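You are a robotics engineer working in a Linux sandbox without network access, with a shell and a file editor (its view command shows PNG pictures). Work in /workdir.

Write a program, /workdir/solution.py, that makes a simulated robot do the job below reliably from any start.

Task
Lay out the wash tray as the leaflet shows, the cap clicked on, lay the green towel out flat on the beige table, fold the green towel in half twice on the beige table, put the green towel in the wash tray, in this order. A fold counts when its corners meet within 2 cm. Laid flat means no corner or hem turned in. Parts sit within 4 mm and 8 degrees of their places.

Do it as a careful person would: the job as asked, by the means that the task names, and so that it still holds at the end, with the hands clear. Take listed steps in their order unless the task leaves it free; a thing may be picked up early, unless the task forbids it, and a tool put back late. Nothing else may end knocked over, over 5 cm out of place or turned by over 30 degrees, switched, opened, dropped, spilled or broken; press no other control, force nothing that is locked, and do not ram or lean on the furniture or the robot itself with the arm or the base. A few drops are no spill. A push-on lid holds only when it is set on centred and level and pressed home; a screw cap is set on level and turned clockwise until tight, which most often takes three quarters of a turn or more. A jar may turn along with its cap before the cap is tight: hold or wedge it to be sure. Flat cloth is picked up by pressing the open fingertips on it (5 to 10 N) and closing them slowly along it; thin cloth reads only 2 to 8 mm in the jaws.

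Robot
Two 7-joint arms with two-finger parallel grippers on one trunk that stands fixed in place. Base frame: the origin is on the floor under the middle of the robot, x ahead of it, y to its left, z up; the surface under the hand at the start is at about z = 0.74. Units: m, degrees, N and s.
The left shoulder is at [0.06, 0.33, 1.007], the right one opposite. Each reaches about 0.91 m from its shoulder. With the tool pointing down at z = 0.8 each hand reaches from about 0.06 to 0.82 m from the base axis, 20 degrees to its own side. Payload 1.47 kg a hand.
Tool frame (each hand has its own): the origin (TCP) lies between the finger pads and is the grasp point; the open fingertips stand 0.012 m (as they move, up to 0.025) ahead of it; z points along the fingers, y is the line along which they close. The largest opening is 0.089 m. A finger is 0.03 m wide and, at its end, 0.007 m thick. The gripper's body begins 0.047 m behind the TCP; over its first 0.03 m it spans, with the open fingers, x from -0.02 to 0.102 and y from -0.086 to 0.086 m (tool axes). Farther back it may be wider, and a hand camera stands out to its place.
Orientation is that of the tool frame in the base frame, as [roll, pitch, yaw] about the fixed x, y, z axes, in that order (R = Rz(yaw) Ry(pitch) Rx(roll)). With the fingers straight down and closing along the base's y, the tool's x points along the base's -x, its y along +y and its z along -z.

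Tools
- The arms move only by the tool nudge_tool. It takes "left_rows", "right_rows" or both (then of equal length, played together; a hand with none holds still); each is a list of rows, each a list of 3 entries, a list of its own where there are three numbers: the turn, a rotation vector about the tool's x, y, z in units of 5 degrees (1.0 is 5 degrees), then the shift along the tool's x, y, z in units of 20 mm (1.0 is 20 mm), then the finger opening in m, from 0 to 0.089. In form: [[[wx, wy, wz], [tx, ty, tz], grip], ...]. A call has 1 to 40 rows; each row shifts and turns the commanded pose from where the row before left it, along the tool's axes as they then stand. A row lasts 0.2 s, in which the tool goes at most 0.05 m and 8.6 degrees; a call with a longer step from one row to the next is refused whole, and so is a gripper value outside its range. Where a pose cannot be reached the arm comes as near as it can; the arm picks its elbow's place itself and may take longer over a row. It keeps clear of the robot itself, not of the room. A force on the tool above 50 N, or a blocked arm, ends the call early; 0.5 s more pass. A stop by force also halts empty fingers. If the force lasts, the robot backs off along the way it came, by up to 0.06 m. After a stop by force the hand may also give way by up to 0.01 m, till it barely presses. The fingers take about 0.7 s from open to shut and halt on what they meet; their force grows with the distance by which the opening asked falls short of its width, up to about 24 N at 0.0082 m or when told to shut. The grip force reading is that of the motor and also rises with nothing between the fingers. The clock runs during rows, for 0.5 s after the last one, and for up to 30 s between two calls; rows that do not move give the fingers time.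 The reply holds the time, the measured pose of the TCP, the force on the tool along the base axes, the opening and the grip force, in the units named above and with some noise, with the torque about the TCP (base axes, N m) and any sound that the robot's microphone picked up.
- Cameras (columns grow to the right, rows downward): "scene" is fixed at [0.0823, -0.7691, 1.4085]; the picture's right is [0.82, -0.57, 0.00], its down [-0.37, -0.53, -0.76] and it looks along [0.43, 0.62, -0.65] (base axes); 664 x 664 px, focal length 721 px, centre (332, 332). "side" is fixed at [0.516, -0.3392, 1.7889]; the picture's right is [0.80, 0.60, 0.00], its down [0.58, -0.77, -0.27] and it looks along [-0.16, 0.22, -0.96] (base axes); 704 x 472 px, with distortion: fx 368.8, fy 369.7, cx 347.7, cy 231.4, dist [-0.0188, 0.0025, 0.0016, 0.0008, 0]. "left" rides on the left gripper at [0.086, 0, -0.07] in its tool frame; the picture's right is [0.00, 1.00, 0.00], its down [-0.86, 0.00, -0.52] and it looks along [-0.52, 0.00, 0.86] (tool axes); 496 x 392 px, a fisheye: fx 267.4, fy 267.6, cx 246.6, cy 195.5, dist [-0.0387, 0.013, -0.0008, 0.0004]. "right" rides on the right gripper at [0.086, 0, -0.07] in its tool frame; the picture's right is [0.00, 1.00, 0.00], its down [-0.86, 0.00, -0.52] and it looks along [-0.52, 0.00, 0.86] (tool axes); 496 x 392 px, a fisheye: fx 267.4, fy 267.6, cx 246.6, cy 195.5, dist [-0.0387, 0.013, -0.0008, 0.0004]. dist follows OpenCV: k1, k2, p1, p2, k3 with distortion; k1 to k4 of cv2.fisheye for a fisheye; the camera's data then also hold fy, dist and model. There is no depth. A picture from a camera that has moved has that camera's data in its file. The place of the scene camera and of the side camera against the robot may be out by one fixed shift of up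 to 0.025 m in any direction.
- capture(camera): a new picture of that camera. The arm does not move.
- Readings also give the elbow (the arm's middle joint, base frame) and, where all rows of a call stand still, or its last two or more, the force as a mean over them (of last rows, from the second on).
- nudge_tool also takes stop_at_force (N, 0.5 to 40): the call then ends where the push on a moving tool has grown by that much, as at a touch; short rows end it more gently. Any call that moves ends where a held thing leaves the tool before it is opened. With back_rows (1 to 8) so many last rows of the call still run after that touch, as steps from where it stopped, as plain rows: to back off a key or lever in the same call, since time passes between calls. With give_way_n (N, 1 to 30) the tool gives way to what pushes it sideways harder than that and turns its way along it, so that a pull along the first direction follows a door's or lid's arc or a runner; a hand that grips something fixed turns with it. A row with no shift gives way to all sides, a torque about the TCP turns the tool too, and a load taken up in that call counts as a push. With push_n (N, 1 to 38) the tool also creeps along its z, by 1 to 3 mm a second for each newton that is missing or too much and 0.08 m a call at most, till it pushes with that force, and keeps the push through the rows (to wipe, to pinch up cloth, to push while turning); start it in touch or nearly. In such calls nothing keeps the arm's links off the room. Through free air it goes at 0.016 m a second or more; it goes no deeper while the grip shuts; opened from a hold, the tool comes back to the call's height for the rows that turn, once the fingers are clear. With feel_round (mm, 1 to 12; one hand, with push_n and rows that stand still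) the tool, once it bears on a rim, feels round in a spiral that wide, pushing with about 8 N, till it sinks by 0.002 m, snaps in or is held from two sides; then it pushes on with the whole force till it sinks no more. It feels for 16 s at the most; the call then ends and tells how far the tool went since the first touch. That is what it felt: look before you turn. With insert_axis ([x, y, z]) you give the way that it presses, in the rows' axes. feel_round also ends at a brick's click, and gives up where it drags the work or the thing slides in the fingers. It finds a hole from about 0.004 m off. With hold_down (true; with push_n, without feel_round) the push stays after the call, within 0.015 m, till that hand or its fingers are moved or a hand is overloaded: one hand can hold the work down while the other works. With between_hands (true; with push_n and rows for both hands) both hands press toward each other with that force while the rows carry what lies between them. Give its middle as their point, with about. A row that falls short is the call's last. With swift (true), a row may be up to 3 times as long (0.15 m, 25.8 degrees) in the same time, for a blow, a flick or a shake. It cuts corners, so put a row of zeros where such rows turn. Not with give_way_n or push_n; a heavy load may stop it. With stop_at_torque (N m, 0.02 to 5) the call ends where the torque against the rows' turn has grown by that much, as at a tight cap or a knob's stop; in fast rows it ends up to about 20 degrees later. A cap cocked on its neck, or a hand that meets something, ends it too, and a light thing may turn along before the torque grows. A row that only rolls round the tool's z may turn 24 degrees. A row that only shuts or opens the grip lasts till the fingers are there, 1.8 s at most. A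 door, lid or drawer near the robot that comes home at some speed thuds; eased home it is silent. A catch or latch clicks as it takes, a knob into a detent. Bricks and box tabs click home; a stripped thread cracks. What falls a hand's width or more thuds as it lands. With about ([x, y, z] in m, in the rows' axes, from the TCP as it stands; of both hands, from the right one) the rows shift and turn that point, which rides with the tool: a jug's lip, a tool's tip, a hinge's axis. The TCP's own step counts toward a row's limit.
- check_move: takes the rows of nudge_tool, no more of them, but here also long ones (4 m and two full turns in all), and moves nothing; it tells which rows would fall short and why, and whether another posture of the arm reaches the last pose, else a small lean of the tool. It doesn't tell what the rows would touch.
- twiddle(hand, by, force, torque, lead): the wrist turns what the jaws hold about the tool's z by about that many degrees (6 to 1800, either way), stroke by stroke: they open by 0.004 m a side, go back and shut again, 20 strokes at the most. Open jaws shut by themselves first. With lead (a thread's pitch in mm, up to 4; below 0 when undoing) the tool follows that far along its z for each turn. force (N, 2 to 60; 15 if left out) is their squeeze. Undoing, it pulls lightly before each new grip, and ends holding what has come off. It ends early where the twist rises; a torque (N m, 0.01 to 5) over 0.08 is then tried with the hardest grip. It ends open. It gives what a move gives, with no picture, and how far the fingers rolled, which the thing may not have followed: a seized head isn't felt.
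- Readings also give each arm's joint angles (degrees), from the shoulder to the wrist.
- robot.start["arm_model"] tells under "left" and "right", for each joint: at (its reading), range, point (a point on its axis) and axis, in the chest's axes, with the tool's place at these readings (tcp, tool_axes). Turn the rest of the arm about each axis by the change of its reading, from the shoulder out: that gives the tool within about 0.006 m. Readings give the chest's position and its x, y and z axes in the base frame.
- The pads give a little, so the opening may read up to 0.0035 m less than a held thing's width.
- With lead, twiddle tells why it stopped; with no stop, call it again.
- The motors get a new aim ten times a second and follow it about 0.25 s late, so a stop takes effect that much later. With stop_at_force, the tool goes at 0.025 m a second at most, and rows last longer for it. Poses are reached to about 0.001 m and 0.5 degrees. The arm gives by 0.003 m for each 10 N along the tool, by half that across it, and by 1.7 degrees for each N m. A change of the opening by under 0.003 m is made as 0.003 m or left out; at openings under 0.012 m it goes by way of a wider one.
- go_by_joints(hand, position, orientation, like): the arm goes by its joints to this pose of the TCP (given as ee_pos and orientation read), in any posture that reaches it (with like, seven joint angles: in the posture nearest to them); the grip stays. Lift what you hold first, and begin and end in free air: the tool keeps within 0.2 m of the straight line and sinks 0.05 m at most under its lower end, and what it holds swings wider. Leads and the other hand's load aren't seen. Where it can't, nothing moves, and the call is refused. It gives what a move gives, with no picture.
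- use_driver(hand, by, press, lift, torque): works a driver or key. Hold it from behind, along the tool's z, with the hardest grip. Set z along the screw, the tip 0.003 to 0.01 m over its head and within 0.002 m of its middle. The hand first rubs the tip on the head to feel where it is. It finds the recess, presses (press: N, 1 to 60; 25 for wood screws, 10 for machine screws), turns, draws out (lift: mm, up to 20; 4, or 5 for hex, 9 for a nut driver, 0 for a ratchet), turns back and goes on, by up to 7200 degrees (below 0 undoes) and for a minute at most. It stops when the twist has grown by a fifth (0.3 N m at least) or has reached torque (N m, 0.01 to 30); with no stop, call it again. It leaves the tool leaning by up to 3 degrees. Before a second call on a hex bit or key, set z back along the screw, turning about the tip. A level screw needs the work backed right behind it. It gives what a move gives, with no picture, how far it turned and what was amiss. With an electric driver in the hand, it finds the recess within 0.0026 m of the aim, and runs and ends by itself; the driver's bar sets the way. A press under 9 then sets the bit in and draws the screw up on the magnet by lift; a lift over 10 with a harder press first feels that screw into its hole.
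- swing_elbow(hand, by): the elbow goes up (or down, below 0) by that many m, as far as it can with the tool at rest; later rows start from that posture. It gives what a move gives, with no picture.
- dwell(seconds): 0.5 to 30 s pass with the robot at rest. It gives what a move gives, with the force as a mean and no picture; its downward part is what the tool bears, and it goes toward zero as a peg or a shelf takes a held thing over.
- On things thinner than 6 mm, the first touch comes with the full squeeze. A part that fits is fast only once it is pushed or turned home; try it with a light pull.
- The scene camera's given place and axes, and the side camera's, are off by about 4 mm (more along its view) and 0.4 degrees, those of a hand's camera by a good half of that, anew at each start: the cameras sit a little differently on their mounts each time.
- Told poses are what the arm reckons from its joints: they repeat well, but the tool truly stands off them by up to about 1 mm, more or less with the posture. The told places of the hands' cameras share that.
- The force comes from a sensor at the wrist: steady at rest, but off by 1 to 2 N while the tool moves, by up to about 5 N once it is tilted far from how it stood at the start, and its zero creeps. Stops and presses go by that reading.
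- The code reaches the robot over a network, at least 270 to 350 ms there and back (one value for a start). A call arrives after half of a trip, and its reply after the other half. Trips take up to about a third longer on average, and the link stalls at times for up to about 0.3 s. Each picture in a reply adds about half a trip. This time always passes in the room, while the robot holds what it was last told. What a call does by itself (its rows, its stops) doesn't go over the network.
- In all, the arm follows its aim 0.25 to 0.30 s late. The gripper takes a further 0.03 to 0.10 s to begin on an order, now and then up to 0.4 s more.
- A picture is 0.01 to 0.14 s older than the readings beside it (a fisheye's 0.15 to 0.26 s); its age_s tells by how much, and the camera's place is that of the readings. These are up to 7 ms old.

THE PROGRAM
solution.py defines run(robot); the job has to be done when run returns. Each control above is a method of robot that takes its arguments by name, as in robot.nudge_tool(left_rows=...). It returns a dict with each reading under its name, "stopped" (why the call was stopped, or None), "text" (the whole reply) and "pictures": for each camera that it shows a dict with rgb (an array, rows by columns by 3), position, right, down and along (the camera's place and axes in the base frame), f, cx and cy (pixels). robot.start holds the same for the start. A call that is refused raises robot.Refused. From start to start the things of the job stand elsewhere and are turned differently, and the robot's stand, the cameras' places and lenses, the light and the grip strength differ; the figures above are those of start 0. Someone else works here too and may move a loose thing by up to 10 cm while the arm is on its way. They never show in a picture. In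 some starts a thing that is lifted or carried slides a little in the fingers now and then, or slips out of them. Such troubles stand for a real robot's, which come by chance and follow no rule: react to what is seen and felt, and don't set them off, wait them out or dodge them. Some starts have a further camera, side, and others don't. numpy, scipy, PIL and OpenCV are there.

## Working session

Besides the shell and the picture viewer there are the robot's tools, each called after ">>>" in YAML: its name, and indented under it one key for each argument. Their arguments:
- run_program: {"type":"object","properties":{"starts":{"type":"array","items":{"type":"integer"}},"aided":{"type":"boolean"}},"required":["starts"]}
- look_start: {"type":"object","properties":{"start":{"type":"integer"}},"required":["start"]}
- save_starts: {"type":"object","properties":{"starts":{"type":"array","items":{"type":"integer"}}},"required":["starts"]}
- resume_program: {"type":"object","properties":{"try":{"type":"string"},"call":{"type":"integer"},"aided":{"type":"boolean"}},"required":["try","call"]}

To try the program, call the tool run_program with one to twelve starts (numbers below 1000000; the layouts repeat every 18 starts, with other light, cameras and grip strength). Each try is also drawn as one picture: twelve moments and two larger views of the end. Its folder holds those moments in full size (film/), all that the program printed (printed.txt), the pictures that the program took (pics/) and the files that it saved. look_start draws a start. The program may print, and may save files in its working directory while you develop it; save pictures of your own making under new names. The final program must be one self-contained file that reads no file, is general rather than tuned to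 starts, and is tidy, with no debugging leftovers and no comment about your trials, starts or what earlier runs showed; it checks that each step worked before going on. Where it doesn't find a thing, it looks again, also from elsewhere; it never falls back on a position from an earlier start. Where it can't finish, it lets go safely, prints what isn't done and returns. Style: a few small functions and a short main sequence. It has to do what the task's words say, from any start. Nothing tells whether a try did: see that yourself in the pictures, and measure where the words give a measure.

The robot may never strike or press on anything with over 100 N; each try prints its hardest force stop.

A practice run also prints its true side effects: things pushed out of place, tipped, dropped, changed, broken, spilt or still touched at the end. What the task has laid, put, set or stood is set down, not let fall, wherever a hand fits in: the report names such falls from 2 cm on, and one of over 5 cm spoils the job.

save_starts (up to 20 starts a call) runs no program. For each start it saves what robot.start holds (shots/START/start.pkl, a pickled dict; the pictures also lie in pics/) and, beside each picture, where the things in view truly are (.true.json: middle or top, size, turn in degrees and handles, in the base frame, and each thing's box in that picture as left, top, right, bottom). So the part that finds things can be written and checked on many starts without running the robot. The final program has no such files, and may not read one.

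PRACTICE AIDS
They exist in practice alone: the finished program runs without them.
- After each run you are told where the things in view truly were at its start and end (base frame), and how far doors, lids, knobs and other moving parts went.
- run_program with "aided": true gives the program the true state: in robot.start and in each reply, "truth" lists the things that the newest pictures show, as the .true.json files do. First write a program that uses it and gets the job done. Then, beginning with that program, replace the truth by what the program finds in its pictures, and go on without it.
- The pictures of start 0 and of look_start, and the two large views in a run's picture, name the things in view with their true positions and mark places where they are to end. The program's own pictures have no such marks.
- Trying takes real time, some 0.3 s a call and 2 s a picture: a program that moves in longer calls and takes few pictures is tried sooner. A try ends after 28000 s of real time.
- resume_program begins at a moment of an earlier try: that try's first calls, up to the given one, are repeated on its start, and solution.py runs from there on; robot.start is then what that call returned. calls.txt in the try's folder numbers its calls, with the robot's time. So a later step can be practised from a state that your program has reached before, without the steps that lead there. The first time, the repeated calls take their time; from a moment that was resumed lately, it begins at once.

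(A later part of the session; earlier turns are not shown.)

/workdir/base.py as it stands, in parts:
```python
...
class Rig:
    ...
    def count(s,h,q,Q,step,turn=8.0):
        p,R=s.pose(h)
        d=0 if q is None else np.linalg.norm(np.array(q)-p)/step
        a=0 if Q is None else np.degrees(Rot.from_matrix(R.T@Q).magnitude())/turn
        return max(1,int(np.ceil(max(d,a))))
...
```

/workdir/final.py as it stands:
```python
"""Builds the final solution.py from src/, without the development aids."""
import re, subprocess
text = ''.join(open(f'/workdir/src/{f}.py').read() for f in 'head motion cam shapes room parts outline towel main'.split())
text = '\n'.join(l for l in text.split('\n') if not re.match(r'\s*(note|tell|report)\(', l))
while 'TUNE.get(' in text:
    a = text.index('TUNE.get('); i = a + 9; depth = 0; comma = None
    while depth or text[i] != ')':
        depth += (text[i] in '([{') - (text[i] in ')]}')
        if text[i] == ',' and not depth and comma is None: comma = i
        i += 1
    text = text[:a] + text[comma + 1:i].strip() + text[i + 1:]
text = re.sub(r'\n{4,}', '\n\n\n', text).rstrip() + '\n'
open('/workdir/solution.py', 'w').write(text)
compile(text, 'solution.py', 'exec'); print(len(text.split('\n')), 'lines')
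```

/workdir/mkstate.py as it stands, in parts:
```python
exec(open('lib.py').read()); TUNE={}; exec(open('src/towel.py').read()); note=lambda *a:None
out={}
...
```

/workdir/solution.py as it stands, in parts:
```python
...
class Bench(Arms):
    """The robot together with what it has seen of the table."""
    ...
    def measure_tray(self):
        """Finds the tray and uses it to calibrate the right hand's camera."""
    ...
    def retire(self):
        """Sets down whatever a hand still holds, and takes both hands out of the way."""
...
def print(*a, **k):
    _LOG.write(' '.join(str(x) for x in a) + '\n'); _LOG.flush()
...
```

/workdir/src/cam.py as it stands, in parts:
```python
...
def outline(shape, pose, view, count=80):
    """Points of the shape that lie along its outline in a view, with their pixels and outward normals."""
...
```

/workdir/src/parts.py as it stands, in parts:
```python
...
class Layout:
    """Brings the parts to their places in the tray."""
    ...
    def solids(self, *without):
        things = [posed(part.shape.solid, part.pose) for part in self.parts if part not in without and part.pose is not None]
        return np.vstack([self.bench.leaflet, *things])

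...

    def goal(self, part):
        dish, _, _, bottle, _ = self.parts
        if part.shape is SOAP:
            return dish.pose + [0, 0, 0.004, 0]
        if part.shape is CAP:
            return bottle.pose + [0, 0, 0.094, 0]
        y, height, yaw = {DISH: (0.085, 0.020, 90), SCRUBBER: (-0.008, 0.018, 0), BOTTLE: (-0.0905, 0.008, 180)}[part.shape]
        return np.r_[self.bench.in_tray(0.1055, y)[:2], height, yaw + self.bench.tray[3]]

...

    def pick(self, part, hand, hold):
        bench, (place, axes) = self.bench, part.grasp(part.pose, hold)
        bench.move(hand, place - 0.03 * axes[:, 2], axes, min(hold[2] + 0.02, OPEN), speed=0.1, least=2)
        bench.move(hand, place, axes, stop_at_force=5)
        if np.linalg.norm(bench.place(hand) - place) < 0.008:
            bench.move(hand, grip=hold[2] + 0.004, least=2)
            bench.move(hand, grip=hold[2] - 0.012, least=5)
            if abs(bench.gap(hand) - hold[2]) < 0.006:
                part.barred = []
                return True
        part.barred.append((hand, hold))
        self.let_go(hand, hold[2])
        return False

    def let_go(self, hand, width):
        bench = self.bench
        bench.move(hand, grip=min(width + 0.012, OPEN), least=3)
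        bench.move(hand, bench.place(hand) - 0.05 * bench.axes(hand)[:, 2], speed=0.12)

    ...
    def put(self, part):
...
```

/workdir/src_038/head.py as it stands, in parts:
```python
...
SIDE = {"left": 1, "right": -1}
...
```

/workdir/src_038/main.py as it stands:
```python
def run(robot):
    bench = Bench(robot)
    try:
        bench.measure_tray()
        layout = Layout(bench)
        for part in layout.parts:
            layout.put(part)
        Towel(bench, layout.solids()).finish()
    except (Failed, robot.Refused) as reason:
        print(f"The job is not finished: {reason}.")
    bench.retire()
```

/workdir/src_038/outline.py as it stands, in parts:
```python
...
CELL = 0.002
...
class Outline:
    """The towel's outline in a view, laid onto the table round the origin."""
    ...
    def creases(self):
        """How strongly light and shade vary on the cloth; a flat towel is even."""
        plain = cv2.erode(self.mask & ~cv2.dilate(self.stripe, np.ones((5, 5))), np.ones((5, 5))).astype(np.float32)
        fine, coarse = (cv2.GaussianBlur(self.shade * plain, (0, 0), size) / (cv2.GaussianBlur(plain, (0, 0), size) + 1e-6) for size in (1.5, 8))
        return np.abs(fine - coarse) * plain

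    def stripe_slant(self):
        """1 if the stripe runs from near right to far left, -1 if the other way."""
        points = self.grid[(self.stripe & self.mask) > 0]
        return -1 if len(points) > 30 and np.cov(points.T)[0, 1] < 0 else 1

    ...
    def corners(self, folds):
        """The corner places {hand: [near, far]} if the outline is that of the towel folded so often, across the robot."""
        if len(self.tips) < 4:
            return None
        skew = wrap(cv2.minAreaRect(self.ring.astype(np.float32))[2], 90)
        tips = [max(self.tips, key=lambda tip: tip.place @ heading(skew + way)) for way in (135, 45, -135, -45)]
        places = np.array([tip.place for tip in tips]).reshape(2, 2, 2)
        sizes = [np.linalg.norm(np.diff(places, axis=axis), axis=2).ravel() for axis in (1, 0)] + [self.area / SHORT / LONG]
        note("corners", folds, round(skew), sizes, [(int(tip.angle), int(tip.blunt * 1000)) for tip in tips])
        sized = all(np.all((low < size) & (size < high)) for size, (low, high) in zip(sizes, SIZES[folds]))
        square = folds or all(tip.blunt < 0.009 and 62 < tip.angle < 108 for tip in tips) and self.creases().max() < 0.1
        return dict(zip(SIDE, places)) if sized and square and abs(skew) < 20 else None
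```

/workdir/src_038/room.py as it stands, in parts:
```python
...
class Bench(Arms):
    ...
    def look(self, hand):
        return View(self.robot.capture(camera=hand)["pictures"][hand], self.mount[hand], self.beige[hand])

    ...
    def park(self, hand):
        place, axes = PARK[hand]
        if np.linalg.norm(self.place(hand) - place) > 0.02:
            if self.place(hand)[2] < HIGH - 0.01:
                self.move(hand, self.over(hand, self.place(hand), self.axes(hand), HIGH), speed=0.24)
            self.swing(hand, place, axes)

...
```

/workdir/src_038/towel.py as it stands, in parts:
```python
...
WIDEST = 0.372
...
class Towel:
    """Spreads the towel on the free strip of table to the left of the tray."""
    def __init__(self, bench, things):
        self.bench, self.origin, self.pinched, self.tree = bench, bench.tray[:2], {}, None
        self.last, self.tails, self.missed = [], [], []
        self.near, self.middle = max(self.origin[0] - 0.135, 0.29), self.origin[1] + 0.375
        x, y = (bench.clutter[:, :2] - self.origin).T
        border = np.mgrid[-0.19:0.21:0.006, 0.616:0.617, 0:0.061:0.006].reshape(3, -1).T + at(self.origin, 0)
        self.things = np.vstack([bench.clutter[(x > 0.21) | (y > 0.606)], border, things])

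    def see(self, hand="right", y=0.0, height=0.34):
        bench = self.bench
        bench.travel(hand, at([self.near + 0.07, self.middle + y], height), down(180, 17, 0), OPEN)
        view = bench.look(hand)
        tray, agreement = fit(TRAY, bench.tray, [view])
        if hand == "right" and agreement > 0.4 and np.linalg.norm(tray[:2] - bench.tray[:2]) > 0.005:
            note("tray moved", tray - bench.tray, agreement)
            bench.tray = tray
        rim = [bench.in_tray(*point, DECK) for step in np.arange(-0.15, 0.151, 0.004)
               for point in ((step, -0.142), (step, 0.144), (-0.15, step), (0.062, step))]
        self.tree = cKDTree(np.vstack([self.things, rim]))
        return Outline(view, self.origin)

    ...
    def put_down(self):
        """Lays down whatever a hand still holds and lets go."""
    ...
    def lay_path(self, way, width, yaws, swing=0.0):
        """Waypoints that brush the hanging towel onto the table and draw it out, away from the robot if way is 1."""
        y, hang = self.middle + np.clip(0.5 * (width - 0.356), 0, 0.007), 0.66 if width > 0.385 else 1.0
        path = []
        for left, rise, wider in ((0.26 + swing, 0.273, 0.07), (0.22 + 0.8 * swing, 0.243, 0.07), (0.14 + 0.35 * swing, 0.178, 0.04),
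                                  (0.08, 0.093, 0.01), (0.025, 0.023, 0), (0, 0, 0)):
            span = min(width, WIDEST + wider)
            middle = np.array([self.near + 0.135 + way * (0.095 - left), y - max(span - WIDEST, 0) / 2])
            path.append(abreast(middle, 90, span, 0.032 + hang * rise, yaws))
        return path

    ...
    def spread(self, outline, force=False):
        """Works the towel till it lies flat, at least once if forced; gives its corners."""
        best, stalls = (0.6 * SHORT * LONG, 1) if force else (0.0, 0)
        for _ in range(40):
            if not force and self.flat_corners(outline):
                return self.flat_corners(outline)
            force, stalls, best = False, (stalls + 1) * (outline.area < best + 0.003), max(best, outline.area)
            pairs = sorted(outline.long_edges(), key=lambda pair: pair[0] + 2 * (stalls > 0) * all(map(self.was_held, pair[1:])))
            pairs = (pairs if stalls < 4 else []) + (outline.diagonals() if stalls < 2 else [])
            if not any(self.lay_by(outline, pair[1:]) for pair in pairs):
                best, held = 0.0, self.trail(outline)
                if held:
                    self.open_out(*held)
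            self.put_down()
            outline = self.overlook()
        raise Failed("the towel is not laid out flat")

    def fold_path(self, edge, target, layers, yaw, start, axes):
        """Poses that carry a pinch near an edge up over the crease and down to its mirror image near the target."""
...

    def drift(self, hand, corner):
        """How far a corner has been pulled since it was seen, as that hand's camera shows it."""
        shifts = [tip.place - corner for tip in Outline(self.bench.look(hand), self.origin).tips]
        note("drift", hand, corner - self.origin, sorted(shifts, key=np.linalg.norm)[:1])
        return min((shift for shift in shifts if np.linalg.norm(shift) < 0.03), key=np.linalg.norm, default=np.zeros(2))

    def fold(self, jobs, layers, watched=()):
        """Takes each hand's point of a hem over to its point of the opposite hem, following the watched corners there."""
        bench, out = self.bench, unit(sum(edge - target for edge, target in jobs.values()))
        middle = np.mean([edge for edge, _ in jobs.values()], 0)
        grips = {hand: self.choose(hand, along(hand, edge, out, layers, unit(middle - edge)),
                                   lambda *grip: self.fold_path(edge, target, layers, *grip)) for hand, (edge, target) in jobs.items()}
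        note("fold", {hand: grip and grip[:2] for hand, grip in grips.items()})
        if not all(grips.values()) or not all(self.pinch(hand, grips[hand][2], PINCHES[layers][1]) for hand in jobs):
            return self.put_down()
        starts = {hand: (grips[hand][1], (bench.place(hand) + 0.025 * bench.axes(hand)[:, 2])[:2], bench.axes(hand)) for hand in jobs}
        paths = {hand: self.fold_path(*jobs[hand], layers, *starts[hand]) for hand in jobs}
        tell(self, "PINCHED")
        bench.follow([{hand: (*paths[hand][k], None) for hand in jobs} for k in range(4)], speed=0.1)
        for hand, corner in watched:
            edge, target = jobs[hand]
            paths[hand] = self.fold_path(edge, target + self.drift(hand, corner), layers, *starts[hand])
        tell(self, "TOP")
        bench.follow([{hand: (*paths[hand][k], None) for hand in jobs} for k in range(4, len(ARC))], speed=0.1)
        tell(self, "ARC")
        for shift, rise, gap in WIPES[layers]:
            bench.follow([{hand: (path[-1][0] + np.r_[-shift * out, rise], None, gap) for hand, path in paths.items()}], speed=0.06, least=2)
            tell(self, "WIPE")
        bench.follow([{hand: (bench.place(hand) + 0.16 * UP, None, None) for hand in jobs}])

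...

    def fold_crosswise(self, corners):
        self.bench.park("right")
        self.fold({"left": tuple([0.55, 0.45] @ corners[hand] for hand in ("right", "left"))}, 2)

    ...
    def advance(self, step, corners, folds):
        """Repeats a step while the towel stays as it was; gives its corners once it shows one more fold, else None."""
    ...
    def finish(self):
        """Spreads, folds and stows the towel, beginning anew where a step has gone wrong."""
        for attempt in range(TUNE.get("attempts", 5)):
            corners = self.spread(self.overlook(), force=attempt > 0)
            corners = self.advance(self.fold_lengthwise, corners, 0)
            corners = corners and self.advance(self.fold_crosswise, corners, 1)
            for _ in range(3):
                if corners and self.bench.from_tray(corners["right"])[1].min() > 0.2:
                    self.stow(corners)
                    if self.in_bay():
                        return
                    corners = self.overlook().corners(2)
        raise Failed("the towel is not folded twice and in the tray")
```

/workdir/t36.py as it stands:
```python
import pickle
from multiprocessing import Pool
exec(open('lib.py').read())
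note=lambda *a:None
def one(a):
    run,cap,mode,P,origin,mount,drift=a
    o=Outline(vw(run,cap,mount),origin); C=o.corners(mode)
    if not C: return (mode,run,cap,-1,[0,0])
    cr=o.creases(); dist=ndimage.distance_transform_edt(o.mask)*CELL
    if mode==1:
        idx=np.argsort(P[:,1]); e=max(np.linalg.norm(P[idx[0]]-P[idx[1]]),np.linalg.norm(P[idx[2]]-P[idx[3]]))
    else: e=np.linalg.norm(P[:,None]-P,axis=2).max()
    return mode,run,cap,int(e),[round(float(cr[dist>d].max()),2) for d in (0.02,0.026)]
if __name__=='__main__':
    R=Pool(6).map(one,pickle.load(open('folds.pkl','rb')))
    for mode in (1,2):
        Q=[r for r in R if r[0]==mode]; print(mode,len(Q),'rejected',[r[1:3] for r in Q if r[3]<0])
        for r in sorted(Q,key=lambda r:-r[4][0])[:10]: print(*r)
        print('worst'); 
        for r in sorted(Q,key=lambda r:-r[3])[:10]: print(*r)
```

```bash
cd /workdir && python3 - <<'E'
def sub(p, pairs):
    s=open(p).read()
    for a,b in pairs:
        assert s.count(a)==1,(p,a,s.count(a))
        s=s.replace(a,b)
    open(p,'w').write(s)
sub('src/outline.py',[
('''    def stripe_slant(self):''','''    def turned_in(self, corner):
        """Whether a hem shows well inside the outline near a corner."""
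        near = (ndimage.distance_transform_edt(self.mask) * CELL > 0.02) & (np.linalg.norm(self.grid - corner, axis=2) < 0.08)
        return np.any(self.creases()[near] > 0.125)

    def stripe_slant(self):'''),
('''        square = folds or all(tip.blunt < 0.009 and 62 < tip.angle < 108 for tip in tips) and self.creases().max() < 0.1
        return dict(zip(SIDE, places)) if sized and square and abs(skew) < 20 else None
''','''        if folds:
            neat = folds > 2 or not any(map(self.turned_in, places[:, 0]))
        else:
            neat = all(tip.blunt < 0.009 and 62 < tip.angle < 108 for tip in tips) and self.creases().max() < 0.1
        return dict(zip(SIDE, places)) if sized and neat and abs(skew) < 20 else None
''')])
sub('src/towel.py',[
('''        self.last, self.tails, self.missed = [], [], []
''','''        self.last, self.tails, self.missed, self.lower = [], [], [], {}
'''),
('''            middle = np.array([self.near + 0.135 + way * (0.095 - left), y - max(span - WIDEST, 0) / 2])
''','''            aside = max((span - WIDEST) / 2, (way < 0) * min(0.085 * left, 0.012), 0)
            middle = np.array([self.near + 0.135 + way * (0.095 - left), y - aside])
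'''),
('''    def drift(self, hand, corner):
        """How far a corner has been pulled since it was seen, as that hand's camera shows it."""
        shifts = [tip.place - corner for tip in Outline(self.bench.look(hand), self.origin).tips]
        note("drift", hand, corner - self.origin, sorted(shifts, key=np.linalg.norm)[:1])
        return min((shift for shift in shifts if np.linalg.norm(shift) < 0.03), key=np.linalg.norm, default=np.zeros(2))
''','''    def drift(self, hand, corner):
        """How far a corner has been pulled since it was seen, as that hand's camera shows it."""
        shifts = [tip.place - corner for tip in Outline(self.bench.look(hand), self.origin).tips]
        note("drift", hand, corner - self.origin, sorted(shifts, key=np.linalg.norm)[:1])
        return min((shift for shift in shifts if np.linalg.norm(shift) < 0.03), key=np.linalg.norm, default=np.zeros(2))
'''),
('''            edge, target = jobs[hand]
            paths[hand] = self.fold_path(edge, target + self.drift(hand, corner), layers, *starts[hand])
''','''            edge, target = jobs[hand]
            self.lower[hand] = corner + self.drift(hand, corner)
            paths[hand] = self.fold_path(edge, target + self.lower[hand] - corner, layers, *starts[hand])
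'''),
('''    def fold_crosswise(self, corners):
        self.bench.park("right")
''','''    def hems_meet(self, corners):
        """Whether the once folded towel ends about where the corners of its lower layer were last seen."""
        note("hems", [corners[hand][0] - lower for hand, lower in self.lower.items()])
        return all(np.linalg.norm(corners[hand][0] - lower) < 0.027 for hand, lower in self.lower.items())

    def fold_crosswise(self, corners):
        """Folds the right end onto the left one."""
        self.bench.park("right")
'''),
('''corners = corners and self.advance(self.fold_crosswise, corners, 1)''','''corners = corners and self.hems_meet(corners) and self.advance(self.fold_crosswise, corners, 1)'''),
])
E
python3 t36.py | grep rejected; ./mk.sh; python3 /tmp/t1.py | tail -3; grep -n "def lay_path" -A14 src/towel.py
```

```text
1 61 rejected [('026_start86', 341), ('026_start87', 274), ('034_start98', 330), ('034_start98', 347), ('038_start109', 316), ('038_start118', 335)]
2 56 rejected [('025_start80', 352), ('026_start87', 316)]
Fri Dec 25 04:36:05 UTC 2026
leaflet [ 0.37  0.06  0.   -4.  ] 70.39793
164:    def lay_path(self, way, width, yaws, swing=0.0):
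165-        """Waypoints that brush the hanging towel onto the table and draw it out, away from the robot if way is 1."""
166-        y, hang = self.middle + np.clip(0.5 * (width - 0.356), 0, 0.007), 0.66 if width > 0.385 else 1.0
167-        path = []
168-        for left, rise, wider in ((0.26 + swing, 0.273, 0.07), (0.22 + 0.8 * swing, 0.243, 0.07), (0.14 + 0.35 * swing, 0.178, 0.04),
169-                                  (0.08, 0.093, 0.01), (0.025, 0.023, 0), (0, 0, 0)):
170-            span = min(width, WIDEST + wider)
171-            aside = max((span - WIDEST) / 2, (way < 0) * min(0.085 * left, 0.012), 0)
172-            middle = np.array([self.near + 0.135 + way * (0.095 - left), y - aside])
173-            path.append(abreast(middle, 90, span, 0.032 + hang * rise, yaws))
174-        return path
175-
176-    def stretch(self):
177-        """Draws the hands apart till the cloth between them is taut; gives their distance."""
178-        bench = self.bench
```

```bash
cd /workdir && python3 final.py && python3 -m pyflakes solution.py 2>/dev/null; grep -n "note\|tell(\|report(\|TUNE\|print" solution.py; awk 'length>150' solution.py | wc -l; awk '{print length}' solution.py | sort -n | tail -3; sed -n '/^class Layout/,/^def first_roomy/p' solution.py | sed -n '125,260p'
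```

```text
1390 lines
1388:        print(f"The job is not finished: {reason}.")
0
146
147
149

    def let_go(self, hand, width):
        bench = self.bench
        bench.move(hand, grip=min(width + 0.012, OPEN), least=3)
        bench.move(hand, bench.place(hand) - 0.05 * bench.axes(hand)[:, 2], speed=0.12)

    def sag(self, part, hand, hold):
        """How far the camera shows the part to hang below its intended seat in the fingers."""
        bench = self.bench
        yaw = bearing([bench.axes(hand)[1, 1], -bench.axes(hand)[0, 1]]) - hold[0]
        meant = np.r_[bench.place(hand) - part.grasp(np.array([0, 0, 0, yaw]), hold)[0], yaw]
        seen, agreement = fit(part.shape, meant, [bench.look(hand)], [2], (0.008, 0.004, 0.002))
        return meant[2] - seen[2] if agreement > 0.2 else np.nan

    def set_down(self, part, hand, hold, goal, slide):
        """Lowers the part till it bears and works it in where it has met a rim; True if it is down."""
        bench, (place, axes) = self.bench, part.grasp(goal, hold)
        if goal[2] > 0:
            bench.move(hand, place + (0.028 + slide) * UP, axes, speed=0.1)
        bench.move(hand, place - 0.008 * UP, axes, speed=0.015 if goal[2] > 0 else 0.025, stop_at_force=4)
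        limit = place[2] + slide + (0.005 if part.shape is CAP else 0.003)
        for options in ({}, {"feel_round": 4}):
            if goal[2] > 0 and bench.place(hand)[2] > limit:
                bench.move(hand, least=10, push_n=8, **options)
        if goal[2] > 0 and part.shape is CAP:
            return bench.place(hand)[2] < limit + 0.002 and self.press_home(hand)
        return goal[2] == 0 or place[2] - 0.006 < bench.place(hand)[2] < limit + 0.001

    def press_home(self, hand):
        """Presses the cap harder and harder till it is heard to click."""
        for push in (10, 14, 18, 23, 29):
            if not self.bench.snapped:
                self.bench.move(hand, least=6, push_n=push)
        return self.bench.snapped

    def shift(self, part):
        """Makes one move: the part to its place if that can be done, else it or one in its way to a free spot."""
        bench = self.bench
        part, hand, hold, goal, poses = self.plan(part)
        if not self.approach(part, hand, hold) or not self.pick(part, hand, hold):
            return
        sag, aim = self.sag(part, hand, hold) if goal[2] > 0 else np.nan, goal
        while True:
            bench.follow([{hand: (*pose, None)} for pose in poses], speed=0.15)
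            part.pose, part.signs = goal, 0.1 * np.roll(part.signs, round(goal[3] - part.pose[3]))
            if abs(bench.gap(hand) - hold[2]) > 0.006:
                part.pose = None
                break
            slide = np.nan_to_num(self.sag(part, hand, hold) - sag) if goal[2] > 0 else 0.0
            if self.set_down(part, hand, hold, goal, np.clip(slide, 0, 0.012)):
                break
            tree = self.tree(part)
            way = first_roomy(self.carries(tree, hand, part, hold, self.free_spots(tree, hand, part)), 0.012)
            if not way:
                break
            _, goal, poses = way
        self.let_go(hand, hold[2])
        if goal is not aim:
            self.inspect(aim)

    def tip_up(self, fallen, bottle, hand, lean):
        """Poses that come down on the fallen bottle leaning one way, lift it, and stand it on its foot leaning the other."""
        place, axes = fallen.grasp(fallen.pose, (180, lean, BOTTLE.width))
        end, turned = bottle.grasp(fallen.pose, (180, lean - 90, BOTTLE.width))
        lifted = place + 0.05 * UP, axes
        return [(place - 0.11 * axes[:, 2], axes), (place, axes), lifted, *self.bench.route(hand, lifted, [end + 0.025 * UP], turned), (end, turned)]

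    def stand_up(self, bottle):
        """Stands the bottle up if it lies on its side; where no hand can do that, it is first laid on a free spot."""
        bench, fallen = self.bench, Part("fallen bottle", FALLEN, 0.019)
        self.take_stock([fallen])
        for _ in range(4):
            if fallen.pose is None:
                return
            paths = {(hand, (180, lean, BOTTLE.width)): self.tip_up(fallen, bottle, hand, lean) for lean in (36, 22) for hand in ("right", "left")}
            ways = [way for way, poses in paths.items() if way not in fallen.barred and fallen.pose[2] == 0
                    and bench.reaches(way[0], poses) and room(self.tree(), poses, 0.07) > 0.003]
            if not ways:
                self.shift(fallen)
            elif self.approach(fallen, *ways[0]) and self.pick(fallen, *ways[0]):
                hand, (yaw, lean, width) = ways[0]
                if bench.follow([{hand: (*pose, None)} for pose in self.tip_up(fallen, bottle, hand, lean)[2:-1]], speed=0.1):
                    self.set_down(bottle, hand, (yaw, lean - 90, width), fallen.pose, 0.0)
                return self.let_go(hand, width)

    def inspect(self, place):
        """Looks at a place in the tray from two sides, and measures the tray and the parts in it anew."""
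        bench, views = self.bench, []
        for yaw in (-55, 55):
            if bench.travel("right", at(place[:2] - 0.07 * heading(yaw), 0.16), down(yaw), OPEN):
                views.append(bench.look("right"))
        tray, agreement = fit(TRAY, bench.tray, views)
        bench.tray = tray if agreement > 0.3 else bench.tray
        for part in self.placed:
            if np.linalg.norm(part.pose[:2] - place[:2]) < 0.02:
                part.spot(views, None, ())
        return views

    def seated(self, part):
        """Tells from a close look whether the part sits in its place."""
        if part.off(self.goal(part))[0] > 0.02:
            return False
        views = self.inspect(self.goal(part))
        if not part.spot(views, None, ()):
            part.pose = None
            return False
        shift, twist = part.off(self.goal(part))
        rise = fit(part.shape, part.pose, views, (0, 1, 2, 3))[0][2] - self.goal(part)[2]
        return shift < 0.003 and twist < 4.5 and rise < 0.003

    def put(self, part):
        self.bench.snapped = False
        for _ in range(12):
            if part.pose is None:
                self.bench.survey()
                self.take_stock(self.parts)
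                if part.pose is None and part.shape is BOTTLE:
                    self.stand_up(part)
            elif self.bench.snapped if part.shape is CAP else self.seated(part):
                return self.placed.append(part)
            elif part.pose is not None:
                self.shift(part)
        raise Failed(f"the {part.name} is not in its place")


def first_roomy(options, enough):
```

```bash
cd /workdir && python3 - <<'E'
def sub(p, pairs):
    s=open(p).read()
    for a,b in pairs:
        assert s.count(a)==1,(p,a,s.count(a))
        s=s.replace(a,b)
    open(p,'w').write(s)
sub('src/parts.py',[
('''    def put(self, part):
''','''    def put(self, part):
        """Moves the part till it is seen or heard to sit in its place, looking for it anew where it is lost."""
'''),
('''    def pick(self, part, hand, hold):
''','''    def pick(self, part, hand, hold):
        """Closes the hand on the part; True if the opening tells that it is held."""
'''),
('''                return self.let_go(hand, width)
''','''                self.let_go(hand, width)
                return
'''),
('''                return self.placed.append(part)
''','''                self.placed.append(part)
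                return
'''),
('''    def goal(self, part):
''','''    def goal(self, part):
        """The pose in which the leaflet shows the part."""
'''),
])
sub('src/towel.py',[
('''            return self.put_down()
''','''            self.put_down()
            return
'''),
('''    def see(self, hand="right", y=0.0, height=0.34):
''','''    def see(self, hand="right", y=0.0, height=0.34):
        """The towel's outline as a hand sees it from over the strip; the tray's place is checked on the way."""
'''),
])
open('src/main.py','w').write('''# ---------------------------------------------------------------- the job

def run(robot):
    bench, undone = Bench(robot), "the wash tray and the towel"
    try:
        bench.measure_tray()
        layout = Layout(bench)
        for part in layout.parts:
            layout.put(part)
        undone = "the towel"
        Towel(bench, layout.solids()).finish()
    except (Failed, robot.Refused) as reason:
        print(f"Not done: {undone} ({reason}).")
    bench.retire()
''')
E
python3 final.py; tail -32 solution.py; grep -n -B3 "^# ------" solution.py | head -60; cp solution.py final_a.py
```

```text
1400 lines
            if not corners:
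                return None

    def finish(self):
        """Spreads, folds and stows the towel, beginning anew where a step has gone wrong."""
        for attempt in range(5):
            corners = self.spread(self.overlook(), force=attempt > 0)
            corners = self.advance(self.fold_lengthwise, corners, 0)
            corners = corners and self.hems_meet(corners) and self.advance(self.fold_crosswise, corners, 1)
            for _ in range(3):
                if corners and self.bench.from_tray(corners["right"])[1].min() > 0.2:
                    self.stow(corners)
                    if self.in_bay():
                        return
                    corners = self.overlook().corners(2)
        raise Failed("the towel is not folded twice and in the tray")


# ---------------------------------------------------------------- the job

def run(robot):
    bench, undone = Bench(robot), "the wash tray and the towel"
    try:
        bench.measure_tray()
        layout = Layout(bench)
        for part in layout.parts:
            layout.put(part)
        undone = "the towel"
        Towel(bench, layout.solids()).finish()
    except (Failed, robot.Refused) as reason:
        print(f"Not done: {undone} ({reason}).")
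    bench.retire()
20-    """A step could not be done."""
21-
22-
23:# ---------------------------------------------------------------- geometry
--
58-    return np.sqrt(0.055 ** 2 - (0.0355 - (OPEN - gap) / 2) ** 2) - 0.030
59-
60-
61:# ---------------------------------------------------------------- arms
--
180-        return not self.now["stopped"]
181-
182-
183:# ---------------------------------------------------------------- pictures
--
265-        return self.place + rays * ((TABLE + height - self.place[2]) / np.minimum(rays[..., 2], -1e-3))[..., None]
266-
267-
268:# ---------------------------------------------------------------- rigid things; a pose is [x, y, height of the foot, yaw]
--
383-FALLEN.points = BOTTLE.points[:, ::-1] + [-BOTTLE.middle, 0, FALLEN.middle]
384-
385-
386:# ---------------------------------------------------------------- the work place
--
543-    return (np.minimum(tree.query(centres, distance_upper_bound=0.12)[0], over_table) - spheres[:, 3]).min()
544-
545-
546:# ---------------------------------------------------------------- the parts of the wash tray
--
867-    return best
868-
869-
870:# ---------------------------------------------------------------- the towel in pictures
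--
983-        return dict(zip(SIDE, places)) if sized and neat and abs(skew) < 20 else None
984-
985-
986:# ---------------------------------------------------------------- handling the towel
--
1383-        raise Failed("the towel is not folded twice and in the tray")
1384-
1385-
1386:# ---------------------------------------------------------------- the job
```

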